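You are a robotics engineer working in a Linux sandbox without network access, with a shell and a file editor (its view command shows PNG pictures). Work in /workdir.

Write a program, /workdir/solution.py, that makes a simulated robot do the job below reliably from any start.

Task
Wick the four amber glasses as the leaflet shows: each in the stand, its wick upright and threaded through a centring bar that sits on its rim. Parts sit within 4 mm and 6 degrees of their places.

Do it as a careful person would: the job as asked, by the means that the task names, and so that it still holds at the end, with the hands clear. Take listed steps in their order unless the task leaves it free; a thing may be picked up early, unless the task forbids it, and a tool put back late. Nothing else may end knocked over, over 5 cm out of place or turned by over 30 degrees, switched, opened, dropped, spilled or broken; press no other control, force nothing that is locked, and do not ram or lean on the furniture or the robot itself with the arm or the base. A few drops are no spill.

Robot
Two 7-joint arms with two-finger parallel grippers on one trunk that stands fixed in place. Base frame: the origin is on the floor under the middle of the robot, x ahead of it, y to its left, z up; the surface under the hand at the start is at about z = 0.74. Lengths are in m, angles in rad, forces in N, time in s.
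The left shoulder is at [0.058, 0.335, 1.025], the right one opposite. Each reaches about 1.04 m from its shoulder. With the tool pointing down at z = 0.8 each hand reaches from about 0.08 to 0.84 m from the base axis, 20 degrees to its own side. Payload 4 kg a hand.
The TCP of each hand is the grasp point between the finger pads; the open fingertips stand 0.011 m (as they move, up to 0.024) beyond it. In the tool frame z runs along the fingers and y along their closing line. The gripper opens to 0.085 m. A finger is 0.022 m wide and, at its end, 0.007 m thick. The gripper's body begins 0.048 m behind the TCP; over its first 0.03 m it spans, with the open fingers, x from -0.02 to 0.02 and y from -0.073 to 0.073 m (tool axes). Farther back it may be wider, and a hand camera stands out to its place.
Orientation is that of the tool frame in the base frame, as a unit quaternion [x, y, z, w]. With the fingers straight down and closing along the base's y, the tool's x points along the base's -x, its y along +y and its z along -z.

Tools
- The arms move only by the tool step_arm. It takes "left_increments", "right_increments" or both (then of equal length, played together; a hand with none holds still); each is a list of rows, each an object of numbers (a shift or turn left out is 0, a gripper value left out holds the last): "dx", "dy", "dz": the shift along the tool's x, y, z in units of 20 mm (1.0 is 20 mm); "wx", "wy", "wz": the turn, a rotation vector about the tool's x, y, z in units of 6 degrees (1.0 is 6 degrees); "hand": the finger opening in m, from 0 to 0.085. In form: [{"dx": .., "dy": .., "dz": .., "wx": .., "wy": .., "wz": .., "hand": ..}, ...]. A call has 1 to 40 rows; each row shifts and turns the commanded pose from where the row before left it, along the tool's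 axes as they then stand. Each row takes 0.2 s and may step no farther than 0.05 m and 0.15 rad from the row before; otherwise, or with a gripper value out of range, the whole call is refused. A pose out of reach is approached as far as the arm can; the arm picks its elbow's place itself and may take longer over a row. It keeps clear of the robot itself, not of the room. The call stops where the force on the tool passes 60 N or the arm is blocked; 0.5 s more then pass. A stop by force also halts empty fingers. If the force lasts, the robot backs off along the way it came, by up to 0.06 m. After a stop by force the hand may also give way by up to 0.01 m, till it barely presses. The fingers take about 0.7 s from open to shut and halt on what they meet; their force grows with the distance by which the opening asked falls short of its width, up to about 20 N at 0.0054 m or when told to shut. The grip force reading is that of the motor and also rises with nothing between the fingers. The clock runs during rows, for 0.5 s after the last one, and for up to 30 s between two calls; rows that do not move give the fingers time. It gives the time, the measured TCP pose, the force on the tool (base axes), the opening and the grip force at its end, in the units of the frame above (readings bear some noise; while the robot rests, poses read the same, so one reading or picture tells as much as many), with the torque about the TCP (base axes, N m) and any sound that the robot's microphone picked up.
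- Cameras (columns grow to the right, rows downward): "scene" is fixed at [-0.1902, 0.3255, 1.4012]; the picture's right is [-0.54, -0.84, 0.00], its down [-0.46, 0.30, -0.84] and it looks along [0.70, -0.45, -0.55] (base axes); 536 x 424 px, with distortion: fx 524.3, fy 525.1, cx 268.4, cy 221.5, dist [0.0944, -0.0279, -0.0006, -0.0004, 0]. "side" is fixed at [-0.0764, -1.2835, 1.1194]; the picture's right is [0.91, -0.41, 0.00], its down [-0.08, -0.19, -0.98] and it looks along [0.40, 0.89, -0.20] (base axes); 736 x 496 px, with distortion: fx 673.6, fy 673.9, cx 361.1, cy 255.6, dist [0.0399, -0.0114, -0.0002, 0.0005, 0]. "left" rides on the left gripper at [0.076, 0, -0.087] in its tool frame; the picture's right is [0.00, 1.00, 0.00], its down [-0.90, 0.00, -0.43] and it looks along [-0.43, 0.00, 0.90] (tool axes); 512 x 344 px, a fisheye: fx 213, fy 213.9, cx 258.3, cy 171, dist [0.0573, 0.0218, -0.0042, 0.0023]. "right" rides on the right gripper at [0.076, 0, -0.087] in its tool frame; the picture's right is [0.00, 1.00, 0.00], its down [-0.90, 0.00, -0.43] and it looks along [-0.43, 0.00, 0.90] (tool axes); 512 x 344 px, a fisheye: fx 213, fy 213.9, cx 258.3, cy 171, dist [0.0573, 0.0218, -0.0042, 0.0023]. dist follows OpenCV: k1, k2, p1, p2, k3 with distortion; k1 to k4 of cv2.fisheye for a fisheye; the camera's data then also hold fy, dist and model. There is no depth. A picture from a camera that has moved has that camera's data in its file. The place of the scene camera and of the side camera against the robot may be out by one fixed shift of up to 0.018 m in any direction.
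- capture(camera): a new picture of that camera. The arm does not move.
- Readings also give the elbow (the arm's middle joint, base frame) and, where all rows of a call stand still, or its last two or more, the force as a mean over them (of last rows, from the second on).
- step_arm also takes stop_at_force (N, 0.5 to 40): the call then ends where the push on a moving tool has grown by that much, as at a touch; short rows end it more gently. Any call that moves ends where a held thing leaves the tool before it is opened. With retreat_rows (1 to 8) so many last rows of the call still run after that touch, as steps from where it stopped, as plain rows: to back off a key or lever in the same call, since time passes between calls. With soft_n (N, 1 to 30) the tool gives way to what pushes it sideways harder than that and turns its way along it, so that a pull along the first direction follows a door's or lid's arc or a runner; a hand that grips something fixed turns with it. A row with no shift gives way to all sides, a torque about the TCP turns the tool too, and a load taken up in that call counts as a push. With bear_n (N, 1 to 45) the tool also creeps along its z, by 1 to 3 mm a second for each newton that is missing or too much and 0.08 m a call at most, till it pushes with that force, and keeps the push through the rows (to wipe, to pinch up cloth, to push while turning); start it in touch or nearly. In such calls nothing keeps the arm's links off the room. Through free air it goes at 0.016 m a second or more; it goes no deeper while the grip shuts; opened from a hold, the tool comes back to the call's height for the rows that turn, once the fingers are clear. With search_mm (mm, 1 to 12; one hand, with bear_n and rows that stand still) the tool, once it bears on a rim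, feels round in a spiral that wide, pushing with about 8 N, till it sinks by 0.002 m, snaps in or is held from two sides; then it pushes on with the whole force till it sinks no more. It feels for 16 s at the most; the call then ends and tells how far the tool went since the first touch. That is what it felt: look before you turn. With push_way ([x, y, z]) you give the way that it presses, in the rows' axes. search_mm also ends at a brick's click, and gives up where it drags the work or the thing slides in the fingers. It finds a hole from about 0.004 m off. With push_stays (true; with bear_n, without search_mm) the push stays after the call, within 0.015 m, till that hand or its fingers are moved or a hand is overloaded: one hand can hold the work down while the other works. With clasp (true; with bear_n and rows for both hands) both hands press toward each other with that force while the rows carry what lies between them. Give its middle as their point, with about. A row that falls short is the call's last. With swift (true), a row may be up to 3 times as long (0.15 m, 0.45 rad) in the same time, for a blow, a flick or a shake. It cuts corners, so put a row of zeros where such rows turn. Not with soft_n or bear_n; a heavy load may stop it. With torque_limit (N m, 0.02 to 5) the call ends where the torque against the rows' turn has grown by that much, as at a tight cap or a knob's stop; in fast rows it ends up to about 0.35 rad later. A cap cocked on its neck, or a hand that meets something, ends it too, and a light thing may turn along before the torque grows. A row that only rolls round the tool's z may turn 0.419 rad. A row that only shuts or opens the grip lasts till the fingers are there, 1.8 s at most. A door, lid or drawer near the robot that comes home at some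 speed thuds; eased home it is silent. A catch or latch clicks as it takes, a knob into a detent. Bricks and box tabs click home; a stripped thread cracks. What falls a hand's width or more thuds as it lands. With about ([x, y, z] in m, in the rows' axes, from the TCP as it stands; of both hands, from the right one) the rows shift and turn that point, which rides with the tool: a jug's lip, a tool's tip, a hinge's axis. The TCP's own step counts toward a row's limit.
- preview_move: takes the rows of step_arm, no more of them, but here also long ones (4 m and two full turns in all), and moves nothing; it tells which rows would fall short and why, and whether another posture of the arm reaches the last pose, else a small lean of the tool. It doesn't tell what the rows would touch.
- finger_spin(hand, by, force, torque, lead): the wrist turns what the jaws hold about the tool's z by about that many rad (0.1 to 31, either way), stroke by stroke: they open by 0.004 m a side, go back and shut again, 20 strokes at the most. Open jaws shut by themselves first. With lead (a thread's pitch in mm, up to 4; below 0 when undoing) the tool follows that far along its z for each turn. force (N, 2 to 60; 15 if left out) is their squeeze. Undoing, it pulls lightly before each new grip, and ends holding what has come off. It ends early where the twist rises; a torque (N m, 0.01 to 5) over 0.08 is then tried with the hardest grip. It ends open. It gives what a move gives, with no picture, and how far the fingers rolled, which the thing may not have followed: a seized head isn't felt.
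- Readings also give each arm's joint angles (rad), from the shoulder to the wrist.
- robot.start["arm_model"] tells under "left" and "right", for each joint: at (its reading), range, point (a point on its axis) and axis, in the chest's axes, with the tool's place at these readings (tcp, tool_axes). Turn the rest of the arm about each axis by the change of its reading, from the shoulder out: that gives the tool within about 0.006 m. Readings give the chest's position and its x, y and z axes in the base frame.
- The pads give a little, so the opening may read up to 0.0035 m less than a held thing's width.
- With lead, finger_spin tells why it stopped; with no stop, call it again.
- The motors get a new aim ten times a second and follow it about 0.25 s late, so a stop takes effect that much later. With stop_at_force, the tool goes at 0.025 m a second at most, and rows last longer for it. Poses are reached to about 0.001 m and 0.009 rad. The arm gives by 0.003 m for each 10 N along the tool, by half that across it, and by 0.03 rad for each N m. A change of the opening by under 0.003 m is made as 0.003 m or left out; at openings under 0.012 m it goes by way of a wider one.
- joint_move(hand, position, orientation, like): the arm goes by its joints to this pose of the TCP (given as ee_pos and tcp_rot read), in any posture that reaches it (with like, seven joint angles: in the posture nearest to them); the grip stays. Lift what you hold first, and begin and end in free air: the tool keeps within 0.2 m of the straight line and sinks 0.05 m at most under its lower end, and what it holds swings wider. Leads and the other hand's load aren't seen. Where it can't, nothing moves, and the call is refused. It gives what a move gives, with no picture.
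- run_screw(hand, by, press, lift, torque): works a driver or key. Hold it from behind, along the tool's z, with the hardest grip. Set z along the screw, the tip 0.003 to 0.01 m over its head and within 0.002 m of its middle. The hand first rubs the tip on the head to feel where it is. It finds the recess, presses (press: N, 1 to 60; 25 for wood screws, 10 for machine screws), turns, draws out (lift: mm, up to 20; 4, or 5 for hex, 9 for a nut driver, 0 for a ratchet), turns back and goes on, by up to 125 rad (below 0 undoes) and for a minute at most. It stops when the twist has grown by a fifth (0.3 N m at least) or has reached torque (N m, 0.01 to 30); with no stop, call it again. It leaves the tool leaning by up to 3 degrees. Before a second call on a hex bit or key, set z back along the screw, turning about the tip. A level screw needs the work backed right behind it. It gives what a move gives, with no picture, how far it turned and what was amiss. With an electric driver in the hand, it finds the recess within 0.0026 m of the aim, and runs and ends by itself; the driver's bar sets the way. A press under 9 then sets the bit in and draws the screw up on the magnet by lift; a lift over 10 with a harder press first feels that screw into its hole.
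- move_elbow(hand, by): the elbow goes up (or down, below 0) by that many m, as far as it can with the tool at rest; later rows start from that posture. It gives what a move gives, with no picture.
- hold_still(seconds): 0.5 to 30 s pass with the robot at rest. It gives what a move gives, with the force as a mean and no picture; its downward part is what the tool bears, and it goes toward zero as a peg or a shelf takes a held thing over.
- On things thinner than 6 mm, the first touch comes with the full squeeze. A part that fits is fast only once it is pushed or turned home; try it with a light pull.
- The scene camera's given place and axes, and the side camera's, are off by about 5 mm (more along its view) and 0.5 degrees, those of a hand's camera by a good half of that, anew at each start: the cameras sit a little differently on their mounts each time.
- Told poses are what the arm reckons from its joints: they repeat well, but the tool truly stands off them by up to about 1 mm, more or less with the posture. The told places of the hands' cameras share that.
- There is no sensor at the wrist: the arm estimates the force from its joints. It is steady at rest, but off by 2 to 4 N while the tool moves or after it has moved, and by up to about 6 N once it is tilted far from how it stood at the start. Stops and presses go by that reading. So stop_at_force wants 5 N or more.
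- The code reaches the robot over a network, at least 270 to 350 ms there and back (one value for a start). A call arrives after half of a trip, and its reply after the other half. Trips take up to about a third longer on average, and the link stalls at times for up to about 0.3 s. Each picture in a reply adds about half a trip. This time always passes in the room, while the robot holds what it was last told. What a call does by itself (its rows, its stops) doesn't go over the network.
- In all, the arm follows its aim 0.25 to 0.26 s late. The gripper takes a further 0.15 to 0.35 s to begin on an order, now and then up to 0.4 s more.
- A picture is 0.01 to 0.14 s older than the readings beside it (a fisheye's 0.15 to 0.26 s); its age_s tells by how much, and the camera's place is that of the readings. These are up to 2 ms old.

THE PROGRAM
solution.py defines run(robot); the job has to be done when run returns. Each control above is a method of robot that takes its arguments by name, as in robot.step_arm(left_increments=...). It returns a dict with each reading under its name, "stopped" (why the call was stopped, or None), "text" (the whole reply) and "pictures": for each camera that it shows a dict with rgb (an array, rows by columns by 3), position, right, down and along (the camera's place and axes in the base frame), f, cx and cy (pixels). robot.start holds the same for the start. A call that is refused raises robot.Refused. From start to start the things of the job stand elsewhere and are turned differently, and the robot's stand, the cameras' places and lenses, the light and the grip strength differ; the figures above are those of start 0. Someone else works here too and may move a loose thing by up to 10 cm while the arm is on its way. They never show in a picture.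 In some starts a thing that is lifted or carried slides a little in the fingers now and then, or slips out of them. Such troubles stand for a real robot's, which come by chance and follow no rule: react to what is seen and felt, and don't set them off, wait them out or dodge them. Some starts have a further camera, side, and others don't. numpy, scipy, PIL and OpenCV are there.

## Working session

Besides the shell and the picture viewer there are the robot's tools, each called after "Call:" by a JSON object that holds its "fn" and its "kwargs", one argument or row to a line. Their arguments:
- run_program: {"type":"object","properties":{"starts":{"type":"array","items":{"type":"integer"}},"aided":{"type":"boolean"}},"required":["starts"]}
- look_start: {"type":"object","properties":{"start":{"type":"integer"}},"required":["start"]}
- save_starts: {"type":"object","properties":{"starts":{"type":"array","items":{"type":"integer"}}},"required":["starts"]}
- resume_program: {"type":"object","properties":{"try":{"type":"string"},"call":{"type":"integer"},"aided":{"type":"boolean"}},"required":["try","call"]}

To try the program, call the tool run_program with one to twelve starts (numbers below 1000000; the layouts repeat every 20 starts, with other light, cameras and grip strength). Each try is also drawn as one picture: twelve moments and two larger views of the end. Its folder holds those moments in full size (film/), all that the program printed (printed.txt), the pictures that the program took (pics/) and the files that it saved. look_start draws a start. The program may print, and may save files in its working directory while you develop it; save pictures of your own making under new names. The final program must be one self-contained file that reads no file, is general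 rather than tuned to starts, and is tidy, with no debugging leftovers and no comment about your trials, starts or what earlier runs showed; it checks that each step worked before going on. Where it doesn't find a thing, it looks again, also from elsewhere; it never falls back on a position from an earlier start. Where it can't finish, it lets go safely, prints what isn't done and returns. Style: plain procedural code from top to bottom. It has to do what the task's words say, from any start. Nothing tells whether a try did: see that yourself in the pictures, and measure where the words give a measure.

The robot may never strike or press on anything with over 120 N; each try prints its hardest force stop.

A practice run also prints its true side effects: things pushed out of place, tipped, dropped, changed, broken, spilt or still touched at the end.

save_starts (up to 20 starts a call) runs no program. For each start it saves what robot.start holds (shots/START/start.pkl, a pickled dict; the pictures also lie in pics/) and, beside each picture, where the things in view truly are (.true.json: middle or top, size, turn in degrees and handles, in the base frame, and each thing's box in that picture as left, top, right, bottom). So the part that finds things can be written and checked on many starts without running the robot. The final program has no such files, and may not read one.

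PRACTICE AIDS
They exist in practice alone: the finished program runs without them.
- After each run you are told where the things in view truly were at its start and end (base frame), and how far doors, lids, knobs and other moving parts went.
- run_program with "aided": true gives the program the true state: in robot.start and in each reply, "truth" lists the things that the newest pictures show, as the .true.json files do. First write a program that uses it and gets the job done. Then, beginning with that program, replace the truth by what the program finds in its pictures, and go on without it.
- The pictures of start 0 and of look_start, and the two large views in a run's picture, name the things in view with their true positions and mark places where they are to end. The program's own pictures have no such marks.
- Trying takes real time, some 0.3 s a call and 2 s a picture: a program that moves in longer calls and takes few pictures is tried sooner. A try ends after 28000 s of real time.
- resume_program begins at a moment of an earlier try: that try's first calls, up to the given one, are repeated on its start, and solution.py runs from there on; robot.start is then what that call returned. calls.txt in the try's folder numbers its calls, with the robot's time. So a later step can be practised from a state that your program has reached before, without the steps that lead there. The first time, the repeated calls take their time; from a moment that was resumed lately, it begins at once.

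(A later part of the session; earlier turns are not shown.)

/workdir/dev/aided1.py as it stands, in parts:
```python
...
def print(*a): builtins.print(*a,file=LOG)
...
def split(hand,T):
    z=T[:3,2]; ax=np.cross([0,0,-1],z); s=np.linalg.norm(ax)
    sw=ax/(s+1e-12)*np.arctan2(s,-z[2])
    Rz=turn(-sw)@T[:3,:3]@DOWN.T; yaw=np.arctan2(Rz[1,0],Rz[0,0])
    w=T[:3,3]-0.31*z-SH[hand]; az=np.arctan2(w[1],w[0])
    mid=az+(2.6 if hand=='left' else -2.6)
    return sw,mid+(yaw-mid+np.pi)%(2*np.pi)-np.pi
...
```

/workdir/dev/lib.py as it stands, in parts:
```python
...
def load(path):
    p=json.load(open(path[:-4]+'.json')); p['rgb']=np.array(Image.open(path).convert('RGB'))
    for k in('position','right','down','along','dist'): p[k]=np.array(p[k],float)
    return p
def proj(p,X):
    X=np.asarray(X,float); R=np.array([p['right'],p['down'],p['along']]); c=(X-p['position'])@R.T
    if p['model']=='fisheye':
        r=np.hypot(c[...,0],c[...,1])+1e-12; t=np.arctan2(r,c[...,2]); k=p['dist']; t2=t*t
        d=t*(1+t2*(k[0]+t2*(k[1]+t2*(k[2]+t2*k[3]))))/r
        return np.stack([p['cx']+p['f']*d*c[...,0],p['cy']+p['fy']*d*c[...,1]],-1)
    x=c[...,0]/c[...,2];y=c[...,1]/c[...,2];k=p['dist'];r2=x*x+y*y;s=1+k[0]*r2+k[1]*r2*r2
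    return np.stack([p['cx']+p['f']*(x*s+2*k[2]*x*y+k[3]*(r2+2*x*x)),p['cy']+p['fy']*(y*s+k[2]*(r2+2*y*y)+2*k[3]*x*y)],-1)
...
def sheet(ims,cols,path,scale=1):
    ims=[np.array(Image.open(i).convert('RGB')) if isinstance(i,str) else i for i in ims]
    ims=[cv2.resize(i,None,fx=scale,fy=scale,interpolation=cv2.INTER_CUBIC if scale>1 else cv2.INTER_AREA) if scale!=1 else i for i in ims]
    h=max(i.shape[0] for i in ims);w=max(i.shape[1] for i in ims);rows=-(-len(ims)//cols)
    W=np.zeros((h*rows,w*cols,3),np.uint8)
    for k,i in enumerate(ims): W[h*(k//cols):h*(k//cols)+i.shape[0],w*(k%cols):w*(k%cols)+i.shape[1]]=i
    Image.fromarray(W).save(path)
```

```bash
cd /workdir; for s in 5 6 8 11 12 15 16 17; do echo == $s; f=runs/007_start$s/dev_log.txt; grep -E "LOST|NOT IN|out of reach|left the|changed (glass|wick|bar|glass_low|cal|survey|lost) " $f | cut -c1-160; grep -B1 LOST $f | grep changed;  grep -E "inhand" $f | sed 's/inhand//' | tr -s ' ' | tr '\n' ';'; echo; done
```

```text
== 5
 [ 0.2 -0.7 -20.6] 1; [ 0.1 -0.2 -20.9] 1; [ 0.6 0.1 -19.1] 0; [ -0.2 1.5 -18.5] 1; [ 0.1 -0.3 -39.4] 0; [ 0.7 -0.4 -38.8] 0; [ 0.7 -0.2 -37.3] 1; [ -0.1 -0.8 -39.1] 1; [ 0.2 -0.7 -22.5] 3 -1.0; [ -1.5 -0.6 -22.9] 0 180.0; [ -0.3 -0.3 -22.9] 1 0.0; [ 0.1 -1.4 -22.4] 1 -1.0;
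== 6
 [ 0.4 -0.6 -19.6] 0; [ 0.1 0. -20.2] 1; [ 0.4 0.1 -21.1] 1; [ -0.5 -0.4 -19.6] 0; [ 0.5 -2.4 -40. ] 0; [ 0.9 -0.6 -38.9] 0; [ 0.7 -0.9 -39. ] 0; [ 0.3 -0.4 -39.8] 0; [ 1.4 -0.5 -22.1] 6 -180.0; [ -1.5 -0.7 -21.9] 1 0.0; [ -1.2 -0.6 -21.3] 0 0.0; [ -2.5 -0.8 -24.1] 0 -180.0;
== 8
 [ -0.7 -0.7 -19.7] 0; [ 0.3 -0.7 -19.6] 1; [ 0.6 -0.3 -19.8] 1; [ -0.5 0.7 -20.3] 0; [ -0.3 -0.6 -39. ] 0; [ -0.6 -0.3 -39.1] 0; [ -0.3 -0.6 -39.4] 0; [ 0.1 -0.3 -38.8] 1; [ -0.8 -0.2 -23.4] 0 180.0; [ -1.2 -0.8 -22.9] 4 0.0; [ 0.3 -0.9 -22.6] 1 180.0; [ -1.2 0. -21.8] 0 0.0;
== 11
   >> [] {'left hand out of reach, approached as far as the arm can': 'row 3 (row 3: joint 4 at its end (1 is at the shoulder); short by 0.024 m and 0.0 rad)'}
 [ -0.3 -0.7 -19.1] 0; [ -0.8 0.8 -22.9] 1; [ -1. -0.2 -22. ] 0; [ -0.9 -0.3 -20.6] 1;
== 12
   >> ['stopped in row 4 (right hand): the held thing left the tool; the commanded pose is now the measured one'] {}
LOST wick
 [ -0.6 -0.1 -20.3] 1; [ -0.3 -0.2 -19.7] 0; [ 1.7 1.1 -20.3] 0; [ 0.9 1.7 -20.2] 0; [ 0.3 -0.7 -39.4] 0; [ 0. 0.1 -41.4] 0; [ 2.2 -0.4 -39.8] 0; [ 0.5 -1. -39.2] 0; [ -0.5 -0.2 -24.1] 1 0.0; [ -1.1 -0.2 -22.9] 1 -180.0; [ 0.5 -0.5 -24.8] 0 0.0; [ 0.1 -0.2 -22.6] 1 0.0;
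== 15
   >> ['heard: thud', 'stopped in row 11 (right hand): the held thing left the tool; the commanded pose is now the measured one'] {'heard': 'thud'}
LOST bar
      changed bheld centring bar [0.248, -0.408, 0.756] -> [0.329, -0.304, 0.756] 122.0 0
 [ 0.5 0.3 -20.5] 1; [ -0.1 0.5 -19.3] 0; [ -0.2 0.8 -18.6] 0; [ -0.4 0.2 -19.7] 0; [ -0.3 -0.5 -39.1] 0; [ 0.8 -0.6 -39.5] 0; [ -0.6 -1.1 -43.3] 0; [ 0.4 -0.1 -37.7] 1; [ -0.2 0.3 -22.4] 0 0.0; [ -0.8 -0.7 -23.7] 1 180.0; [ 0. -0.2 -25.9] 1 0.0; [ 0.3 -0.6 -22.3] 1 180.0;
== 16
 [ -0.5 -0.5 -19.5] 0; [ -0.8 0.2 -20.1] 0; [ -0.2 -0.3 -19.9] 0; [ -0.5 -0.4 -21.1] 0; [ -0.9 0.1 -39.8] 0; [ 0.8 0.1 -39. ] 0; [ 1. 0.4 -39.9] 0; [ 0. -0.2 -39.8] 0; [ -1.8 -0.9 -21.8] 0 180.0; [ -0.1 -0.6 -21.3] 0 0.0; [ 0. 0.3 -22.7] 0 180.0; [ 0.9 0. -21.8] 1 0.0;
== 17
   >> [] {'left hand out of reach, approached as far as the arm can': 'row 11 (row 11: joint 4 at its end (1 is at the shoulder); short by 0.003 m and 0.105 rad
      changed glass amber glass [0.481, -0.094, 0.777] -> [0.426, -0.064, 0.777] -89.0 0
 [ -0.6 -0.4 -21.1] 0; [ -0.5 0.8 -18.8] 0; [ 0.5 0.4 -18.9] 0; [ -0.1 0.2 -19.5] 0; [ 1.1 -0.4 -38.3] 0; [ 0.2 -0.7 -40.1] 0; [ 0.4 -0.4 -38.4] 0; [ -0.1 -0.2 -40. ] 0; [ -0.7 -0.3 -22.3] 0 180.0; [ -0.3 0. -22.6] 0 0.0; [ -0.4 -0.4 -24.1] 0 0.0; [ 0.4 -0.2 -24.1] 0 0.0;
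```

```bash
cd /workdir
cat >> dev/lib.py <<'EOF'
RUNS=sorted(glob.glob('/workdir/runs/005_start0')+glob.glob('/workdir/runs/006_*')+glob.glob('/workdir/runs/007_*'),key=lambda r:int(r.split('start')[1]))
def logof(r): return pickle.load(open(r+'/log.pkl','rb'))
EOF
python3 -c "
import sys; sys.path.insert(0,'dev')
from lib import *
np.set_printoptions(precision=2,suppress=True,linewidth=200)
for s in range(20):
  for c in ('right',):
    p=load(f'shots/{s}/pics/000_{c}.png'); T=json.load(open(f'shots/{s}/pics/000_{c}.true.json'))['things']
    st=[t for t in T if 'stand' in t['name']][0]['centre']; st=np.array(st)
    def col(X):
        uv=np.round(proj(p,np.array(X))).astype(int); uv=uv[(uv[:,1]>=0)&(uv[:,1]<344)]; return np.median(p['rgb'][uv[:,1],uv[:,0]],0)
    ys=np.linspace(-.12,.12,30)
    b=col([st+[0.075,y,-.014] for y in ys]); w=col([st+[0.034,y,.014] for y in ys]); t=col([st+[0.11,y,-.023] for y in ys])
    k=col([np.array(q['centre'])+[d*np.cos(np.radians(q['yaw'])),d*np.sin(np.radians(q['yaw'])),.007] for q in T if 'bar' in q['name'] for d in(-.015,.015,.01,-.01)])
    f=lambda c:np.log([c[0]/c[1],c[2]/c[1]])
    print(s,b,t,'board',f(b),'table',f(t)-f(b),'wood',f(w)-f(b),'bar',f(k)-f(b),np.round(np.log([t[1]/b[1],w[1]/b[1],k[1]/b[1]]),2))
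"
```

```text
0 [128.  145.  160.5] [210.5 202.5 194. ] board [-0.12  0.1 ] table [ 0.16 -0.14] wood [ 0.39 -0.48] bar [0.81 0.17] [ 0.33 -0.1  -0.21]
1 [156.  182.5 211. ] [248.  250.5 250. ] board [-0.16  0.15] table [ 0.15 -0.15] wood [ 0.37 -0.45] bar [0.58 0.1 ] [ 0.32 -0.05 -0.1 ]
2 [164.  197.  220.5] [254. 255. 255.] board [-0.18  0.11] table [ 0.18 -0.11] wood [ 0.34 -0.42] bar [0.63 0.14] [ 0.26  0.01 -0.19]
3 [140. 171. 201.] [219. 227. 229.] board [-0.2   0.16] table [ 0.16 -0.15] wood [ 0.29 -0.36] bar [0.73 0.12] [ 0.28  0.07 -0.21]
4 [146. 166. 193.] [236.5 230.  231. ] board [-0.13  0.15] table [ 0.16 -0.15] wood [ 0.37 -0.47] bar [0.73 0.13] [ 0.33 -0.16 -0.19]
5 [112.  129.  142.5] [200. 196. 185.] board [-0.14  0.1 ] table [ 0.16 -0.16] wood [ 0.39 -0.49] bar [0.74 0.13] [0.42 0.09 0.01]
6 [125. 145. 159.] [183.5 182.  172. ] board [-0.15  0.09] table [ 0.16 -0.15] wood [ 0.36 -0.45] bar [0.71 0.12] [ 0.23  0.03 -0.12]
7 [121. 148. 178.] [196.  204.5 211. ] board [-0.2   0.18] table [ 0.16 -0.15] wood [ 0.4  -0.49] bar [0.69 0.11] [ 0.32 -0.02  0.04]
8 [131. 157. 177.] [186. 193. 189.] board [-0.18  0.12] table [ 0.14 -0.14] wood [ 0.35 -0.41] bar [0.66 0.12] [ 0.21 -0.05  0.  ]
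9 [124. 137. 155.] [206.5 195.5 190. ] board [-0.1   0.12] table [ 0.15 -0.15] wood [ 0.37 -0.46] bar [0.78 0.17] [ 0.36  0.03 -0.07]
10 [121. 131. 141.] [197.  180.5 166.5] board [-0.08  0.07] table [ 0.17 -0.15] wood [ 0.41 -0.53] bar [0.69 0.12] [ 0.32 -0.11 -0.05]
11 [147.5 177.  207. ] [229. 234. 235.] board [-0.18  0.16] table [ 0.16 -0.15] wood [ 0.37 -0.45] bar [0.75 0.13] [ 0.28  0.05 -0.24]
12 [143.5 167.  185. ] [223.  224.5 216. ] board [-0.15  0.1 ] table [ 0.14 -0.14] wood [ 0.36 -0.46] bar [0.71 0.13] [ 0.3   0.02 -0.2 ]
13 [162. 198. 237.] [243. 252. 255.] board [-0.2   0.18] table [ 0.16 -0.17] wood [ 0.35 -0.39] bar [0.72 0.15] [ 0.24  0.06 -0.27]
14 [139.  158.  178.5] [211.5 207.  202.5] board [-0.13  0.12] table [ 0.15 -0.14] wood [ 0.37 -0.49] bar [0.62 0.1 ] [ 0.27  0.01 -0.12]
15 [197. 224. 254.] [255. 255. 255.] board [-0.13  0.13] table [ 0.13 -0.13] wood [ 0.27 -0.41] bar [0.5  0.15] [ 0.13 -0.02 -0.25]
16 [117.  138.5 158.5] [190.5 189.5 187. ] board [-0.17  0.13] table [ 0.17 -0.15] wood [ 0.41 -0.5 ] bar [0.74 0.13] [ 0.31 -0.05 -0.13]
17 [184.  217.  240.5] [255. 255. 255.] board [-0.16  0.1 ] table [ 0.16 -0.1 ] wood [ 0.25 -0.34] bar [0.52 0.12] [ 0.16  0.06 -0.19]
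18 [141. 171. 200.] [221.  232.  233.5] board [-0.19  0.16] table [ 0.14 -0.15] wood [ 0.38 -0.49] bar [0.74 0.15] [ 0.31 -0.07 -0.26]
19 [158.  181.5 206.5] [238.  235.5 231.5] board [-0.14  0.13] table [ 0.15 -0.15] wood [ 0.31 -0.34] bar [0.79 0.16] [ 0.26  0.01 -0.41]
```

```bash
cd /workdir && python3 -c "
import sys; sys.path.insert(0,'dev')
from lib import *
ims=[]
for s in (15,17,5):
    L=logof(f'runs/007_start{s}')
    g=lambda tag,k=0:[l for l in L if l['tag']==tag][k]['pic']['rgb']
    ims+=[g('survey',0),g('survey',1),g('wplaced',3)]
sheet(ims,3,'v/a.png',1.2)
"
```

```text
(no output)
```

View /workdir/v/a.png

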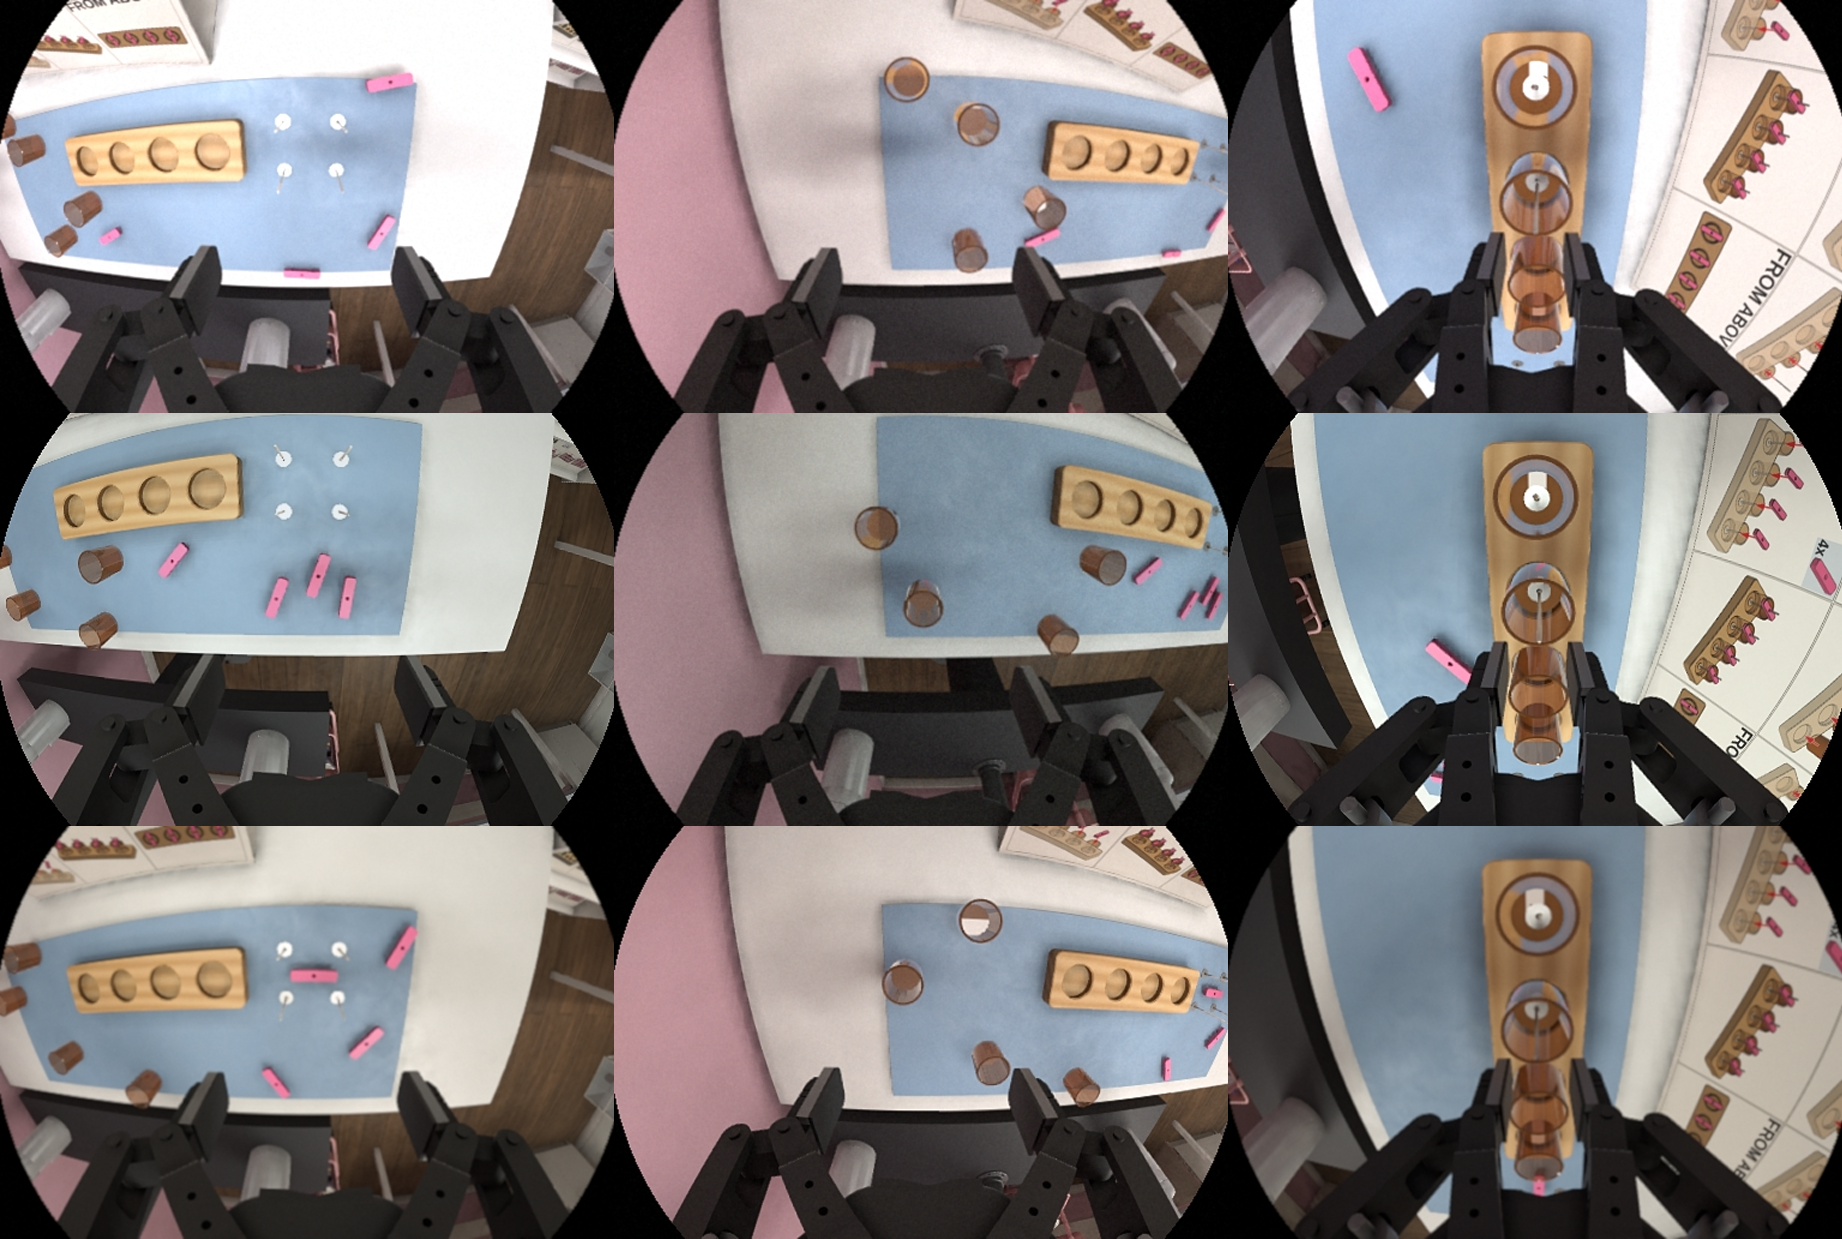

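```bash
cd /workdir && cat > dev/v1.py <<'EOF'
import cv2
import numpy as np
from scipy.spatial.transform import Rotation

def turn(vector):
    return Rotation.from_rotvec(vector).as_matrix()

def frame(place=(0, 0, 0), axes=np.eye(3)):
    pose = np.eye(4)
    pose[:3, :3], pose[:3, 3] = axes, place
    return pose

def nudge(six):
    return frame(six[:3], turn(six[3:]))

def carry(pose, points):
    return np.asarray(points, float) @ pose[:3, :3].T + pose[:3, 3]

inv = np.linalg.inv

def make_view(picture, mount=np.eye(4)):
    rgb = picture["rgb"].astype(np.float32)
    red, green, blue = cv2.split(cv2.GaussianBlur(rgb, (0, 0), 0.6))
    told = frame(picture["position"], np.column_stack([picture[k] for k in ("right", "down", "along")]))
    told[:3, :3] = Rotation.from_matrix(told[:3, :3]).as_matrix()
    light = (red + green + blue) / 3
    return {"told": told, "pose": told @ mount, "rgb": rgb,
            "focal": np.array([picture["f"], picture["fy"]]), "middle": np.array([picture["cx"], picture["cy"]]),
            "dist": np.array(picture["dist"], float),
            "pink": (red + blue - 2 * green) / 150,
            "warm": (red - blue) / 100,
            "dark": -np.log(light + 10),
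            "amber": 0.4 * np.log(red + 10) - np.log(blue + 10),
            "grey": np.log(blue + 10) - 0.6 * np.log(red + 10)}

def pixels(view, points):
    """camera-frame points -> pixels"""
    off = np.hypot(points[..., 0], points[..., 1]) + 1e-12
    angle = np.arctan2(off, points[..., 2])
    scale = angle * np.polyval(np.r_[view["dist"][::-1], 1], angle ** 2) / off
    return view["middle"] + view["focal"] * points[..., :2] * scale[..., None]

def project(view, points):
    return pixels(view, carry(inv(view["pose"]), points))

def sample(image, uv):
    uv = np.asarray(uv, np.float32)
    flat = uv.reshape(-1, uv.shape[-2], 2)
    out = cv2.remap(image, flat[..., 0], flat[..., 1], cv2.INTER_CUBIC, borderMode=cv2.BORDER_REPLICATE)
    return out.reshape(uv.shape[:-1] + image.shape[2:])

def in_sight(view, uv):
    h, w = view["rgb"].shape[:2]
    return ((uv[..., 0] > 2) & (uv[..., 0] < w - 3) & (uv[..., 1] > 2) & (uv[..., 1] < h - 3)
            & (np.linalg.norm(uv - view["middle"], axis=-1) < 0.48 * w))

def circle(radius, centre=(0, 0, 0), count=48):
    a = np.arange(count) * 2 * np.pi / count
    return np.column_stack([np.cos(a), np.sin(a), 0 * a]) * radius + centre

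def slab(length, width, corner, heights):
    ring = circle(corner, count=24) @ turn([0, 0, 0.13]).T
    ring[:, :2] += np.sign(ring[:, :2]) * [length / 2 - corner, width / 2 - corner]
    return np.vstack([ring + [0, 0, z] for z in heights])

def loop_mark(points, cue, width=0.0):
    return dict(points=points, tangents=np.roll(points, -1, 0) - np.roll(points, 1, 0), inside=points.mean(0), cue=cue, width=width)

def outline_mark(body, eye, cue, count=90):
    rays = body - eye
    ahead = rays.mean(0) / np.linalg.norm(rays.mean(0))
    across = np.linalg.svd(ahead[None])[2][1:]
    flat = rays @ across.T / (rays @ ahead)[:, None]
    order = cv2.convexHull((flat * 1000).astype(np.float32), returnPoints=False)[:, 0]
    order = np.r_[order, order[0]]
    run = np.r_[0, np.cumsum(np.linalg.norm(np.diff(flat[order], axis=0), axis=1))]
    at = (np.arange(count) + 0.5) / count * run[-1]
    piece = np.searchsorted(run, at) - 1
    tangents = np.diff(body[order], axis=0)[piece]
    points = body[order][piece] + tangents * ((at - run[piece]) / np.diff(run)[piece])[:, None]
    return dict(points=points, tangents=tangents, inside=body.mean(0), cue=cue, width=0.0)

def trace(view, seen_pose, mark, reach):
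    """Look across a mark for its edge or line; return points, found pixels, normals, strengths."""
    points = carry(seen_pose, mark["points"])
    uv = pixels(view, points)
    ahead = mark["tangents"] / np.linalg.norm(mark["tangents"], axis=1)[:, None] @ seen_pose[:3, :3].T
    normal = (pixels(view, points + 1e-4 * ahead) - uv)[:, ::-1] * [1, -1]
    normal /= np.linalg.norm(normal, axis=1)[:, None] + 1e-12
    normal *= np.where(np.sum(normal * (uv - pixels(view, carry(seen_pose, mark["inside"]))), 1) < 0, -1, 1)[:, None]
    steps = np.arange(-reach, reach + 0.01, 0.25)
    def read(shift):
        return sample(view[mark["cue"]], uv[:, None] + normal[:, None] * (steps[None, :, None] + np.reshape(shift, (-1, 1, 1))))
    if mark["width"]:
        half = np.maximum(0.5 * mark["width"] * view["focal"][0] / np.linalg.norm(points, axis=1), 0.7)
        answer = (read(-0.4 * half) + read(0.4 * half)) / 2 - np.maximum(read(-half - 1), read(half + 1))
    else:
        answer = read(-0.8) - read(0.8)
    best = np.argmax(answer * (1 - 0.3 * (steps / reach) ** 2), axis=1)
    row = np.arange(len(uv))
    inner = np.clip(best, 1, len(steps) - 2)
    a, b, c = answer[row, inner - 1], answer[row, inner], answer[row, inner + 1]
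    offset = steps[inner] + 0.25 * np.clip(0.5 * (a - c) / np.minimum(a - 2 * b + c, -1e-6), -1, 1)
    strength = np.where((best == inner) & in_sight(view, uv), b, 0)
    return mark["points"], uv + normal * offset[:, None], normal, np.clip(strength / FULL[mark["cue"]] - 0.15, 0, 1)

FULL = {"pink": 0.15, "warm": 0.2, "dark": 0.1, "amber": 0.12, "grey": 0.1}

def fit(views, marks_of, start, loose, reaches=(5, 4, 3, 2, 2, 1.5), mount_loose=None):
    loose = np.r_[loose, mount_loose if mount_loose is not None else np.zeros(6)]
    free = np.flatnonzero(loose)
    values = np.zeros(12)
    def seen(view, values):
        return inv(view["pose"] @ nudge(values[6:])) @ start @ nudge(values[:6])
    for reach in reaches:
        found = []
        for view in views:
            pose = seen(view, values)
            found.append([np.concatenate(part) for part in zip(*[trace(view, pose, mark, reach) for mark in marks_of(inv(pose)[:3, 3])])])
        def misses(values):
            return np.concatenate([np.sum((pixels(view, carry(seen(view, values), points)) - uv) * normal, 1)
                                   for view, (points, uv, normal, _) in zip(views, found)])
        strength = np.concatenate([f[3] for f in found])
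        miss = misses(values)
        slope = np.column_stack([(misses(values + 1e-5 * np.eye(12)[k]) - miss) / 1e-5 for k in free])
        step = np.zeros(len(free))
        for _ in range(6):
            weight = strength / (1 + ((miss + slope @ step) / (0.3 * reach)) ** 2) ** 2
            normal = slope.T * weight @ slope + np.diag(loose[free] ** -2.0)
            step = -np.linalg.solve(normal, slope.T @ (weight * miss) + values[free] / loose[free] ** 2)
        values[free] += step
    miss = miss + slope @ step
    match = float(np.mean(strength * np.exp(-(miss / 0.8) ** 2)))
    fit.debug = found, miss, strength
    return start @ nudge(values[:6]), match, nudge(values[6:])
EOF
cat > dev/t_stand.py <<'EOF'
import sys; sys.path.insert(0,'dev')
from lib import *
from v1 import *
np.set_printoptions(precision=2,suppress=True,linewidth=200)
G=dict(r=0.0272,l=0.32,w=0.084,c=0.008,pitch=0.078)
def stand_marks(eye):
    return [outline_mark(slab(G['l'],G['w'],G['c'],(0,-0.028)),eye,'warm',120)]+[loop_mark(circle(G['r'],(k*G['pitch'],0,0)),'dark') for k in(-1.5,-.5,.5,1.5)]
def calib(L,h):
    V=[make_view(l['pic']) for l in L if l['tag']=='cal' and l['cam']==h]
    t=[t for l in L for t in l['truth'] if 'stand' in t['name']][0]
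    S=frame(np.array(t['centre'])+[0,0,.014],turn([0,0,np.radians(t['yaw'])]))
    P,m,M=fit(V,stand_marks,S,[.01,.01,.01,0,0,.05],(8,6,5,4,3,2,2,1.5,1.5),[.004]*3+[.007]*3)
    return V,S,P,m,M
if __name__=='__main__':
  for r in RUNS:
    L=logof(r)
    for h in('right','left'):
        V,S,P,m,M=calib(L,h)
        f,miss,st=fit.debug; mm=miss.reshape(len(V),-1); ss=st.reshape(len(V),-1)
        med=lambda a,b:np.median(mm[:,a:b][ss[:,a:b]>.5])
        print(r[-7:],h[0],'stand err',(P[:3,3]-S[:3,3])*1e3,round(np.degrees(Rotation.from_matrix(P[:3,:3]@S[:3,:3].T).as_rotvec()[2]),2),'match %.2f'%m,'mount',M[:3,3]*1e3,np.degrees(Rotation.from_matrix(M[:3,:3]).as_rotvec()),'res %.2f %.2f rms %.2f'%(med(0,120),med(120,999),np.sqrt(np.average(np.minimum(miss**2,1),weights=st))))
EOF
time python3 dev/t_stand.py
```

```text
_start0 r stand err [-0.53 -0.01 -0.59] -0.06 match 0.50 mount [-2.56 -0.56 -0.22] [-0.3   0.11 -0.01] res 0.02 0.56 rms 0.57
_start0 l stand err [ 1.31  1.52 -1.16] 0.05 match 0.44 mount [ 0.51 -2.79 -0.53] [-0.19  0.12 -0.1 ] res -0.15 0.34 rms 0.57
_start1 r stand err [ 0.2   0.39 -0.03] -0.16 match 0.48 mount [-2.18 -0.65 -5.07] [-0.28  0.32 -0.18] res 0.04 0.76 rms 0.59
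_start1 l stand err [ 0.42  2.28 -2.56] 0.23 match 0.41 mount [ 0.85 -4.37 -0.03] [-0.08 -0.01 -0.18] res -0.16 0.46 rms 0.58
_start4 r stand err [0.08 0.31 0.36] 0.42 match 0.48 mount [ 1.33  0.34 -2.19] [-0.3   0.25 -0.16] res -0.01 0.85 rms 0.63
_start4 l stand err [ 0.64 -1.95  1.64] 0.07 match 0.44 mount [ 1.33 -1.2  -3.65] [-0.63  0.19 -0.07] res 0.03 0.65 rms 0.58
_start5 r stand err [-0.65  1.05 -0.35] 0.24 match 0.48 mount [-1.7  -0.39 -1.28] [0.06 0.16 0.12] res 0.01 0.82 rms 0.62
_start5 l stand err [-1.46  1.03 -2.85] -0.15 match 0.44 mount [-0.57 -0.94 -3.82] [-0.41 -0.3  -0.16] res -0.09 0.43 rms 0.57
_start6 r stand err [-0.62  0.01 -1.36] 0.37 match 0.48 mount [-1.56  0.23  1.4 ] [-0.06  0.27  0.16] res 0.03 0.67 rms 0.60
_start6 l stand err [-1.08  0.62 -3.56] 0.18 match 0.44 mount [-0.05 -2.48  1.85] [-0.26 -0.05  0.03] res -0.10 0.67 rms 0.59
_start8 r stand err [-0.03 -0.09  0.22] 0.14 match 0.49 mount [ 0.34  3.86 -7.28] [-0.31  0.11  0.14] res -0.00 0.88 rms 0.63
_start8 l stand err [ 0.15 -0.14 -2.23] 0.2 match 0.43 mount [ 2.17 -1.06 -1.75] [-0.49  0.19  0.12] res -0.09 0.53 rms 0.58
_start9 r stand err [-0.36  0.39 -0.32] -0.19 match 0.50 mount [ 1.55 -2.63 -5.  ] [-0.54 -0.05  0.06] res 0.04 0.54 rms 0.57
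_start9 l stand err [-0.48  1.04 -1.91] 0.06 match 0.44 mount [-2.47 -0.95  1.05] [-0.3  -0.05 -0.11] res -0.09 0.50 rms 0.57
start11 r stand err [ 0.49 -0.26 -1.19] -0.52 match 0.48 mount [ 0.42 -0.27  1.3 ] [-0.26 -0.16  0.18] res -0.11 0.66 rms 0.60
start11 l stand err [ 1.32  1.51 -3.02] 0.12 match 0.42 mount [-1.   -2.13 -5.16] [-0.42  0.29  0.08] res -0.03 0.83 rms 0.60
start12 r stand err [0.91 0.66 0.33] -0.24 match 0.48 mount [2.19 0.04 0.14] [-0.35 -0.02  0.03] res 0.05 0.57 rms 0.57
start12 l stand err [-0.87  1.47 -1.3 ] -0.02 match 0.44 mount [-0.94 -1.4  -1.14] [-0.31  0.01  0.05] res -0.09 0.29 rms 0.54
start15 r stand err [ 0.82  0.48 -0.36] -0.26 match 0.47 mount [ 2.5  -0.45 -0.38] [-0.15 -0.09  0.1 ] res 0.04 0.74 rms 0.60
start15 l stand err [ 1.91  2.1  -1.87] 0.19 match 0.44 mount [-1.19 -1.34 -1.14] [-0.29  0.07  0.07] res -0.10 0.43 rms 0.58
start16 r stand err [ 0.78 -0.05 -0.33] 0.09 match 0.48 mount [ 4.53 -1.98 -6.29] [-0.32 -0.04  0.2 ] res 0.02 0.73 rms 0.60
start16 l stand err [ 1.82  2.02 -1.93] 0.19 match 0.43 mount [-3.13 -1.38 -3.15] [-0.35 -0.06  0.1 ] res -0.09 0.58 rms 0.60
start17 r stand err [ 0.01 -0.98 -1.69] 0.01 match 0.50 mount [0.03 0.71 0.23] [-0.32  0.18 -0.14] res -0.11 0.47 rms 0.57
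start17 l stand err [ -0.74  -0.19 -10.18] 0.0 match 0.43 mount [ 0.7 -7.4  8.4] [-0.05 -0.13  0.12] res -0.16 0.72 rms 0.63
real	0m5.130s
user	0m4.756s
sys	0m0.331s
```

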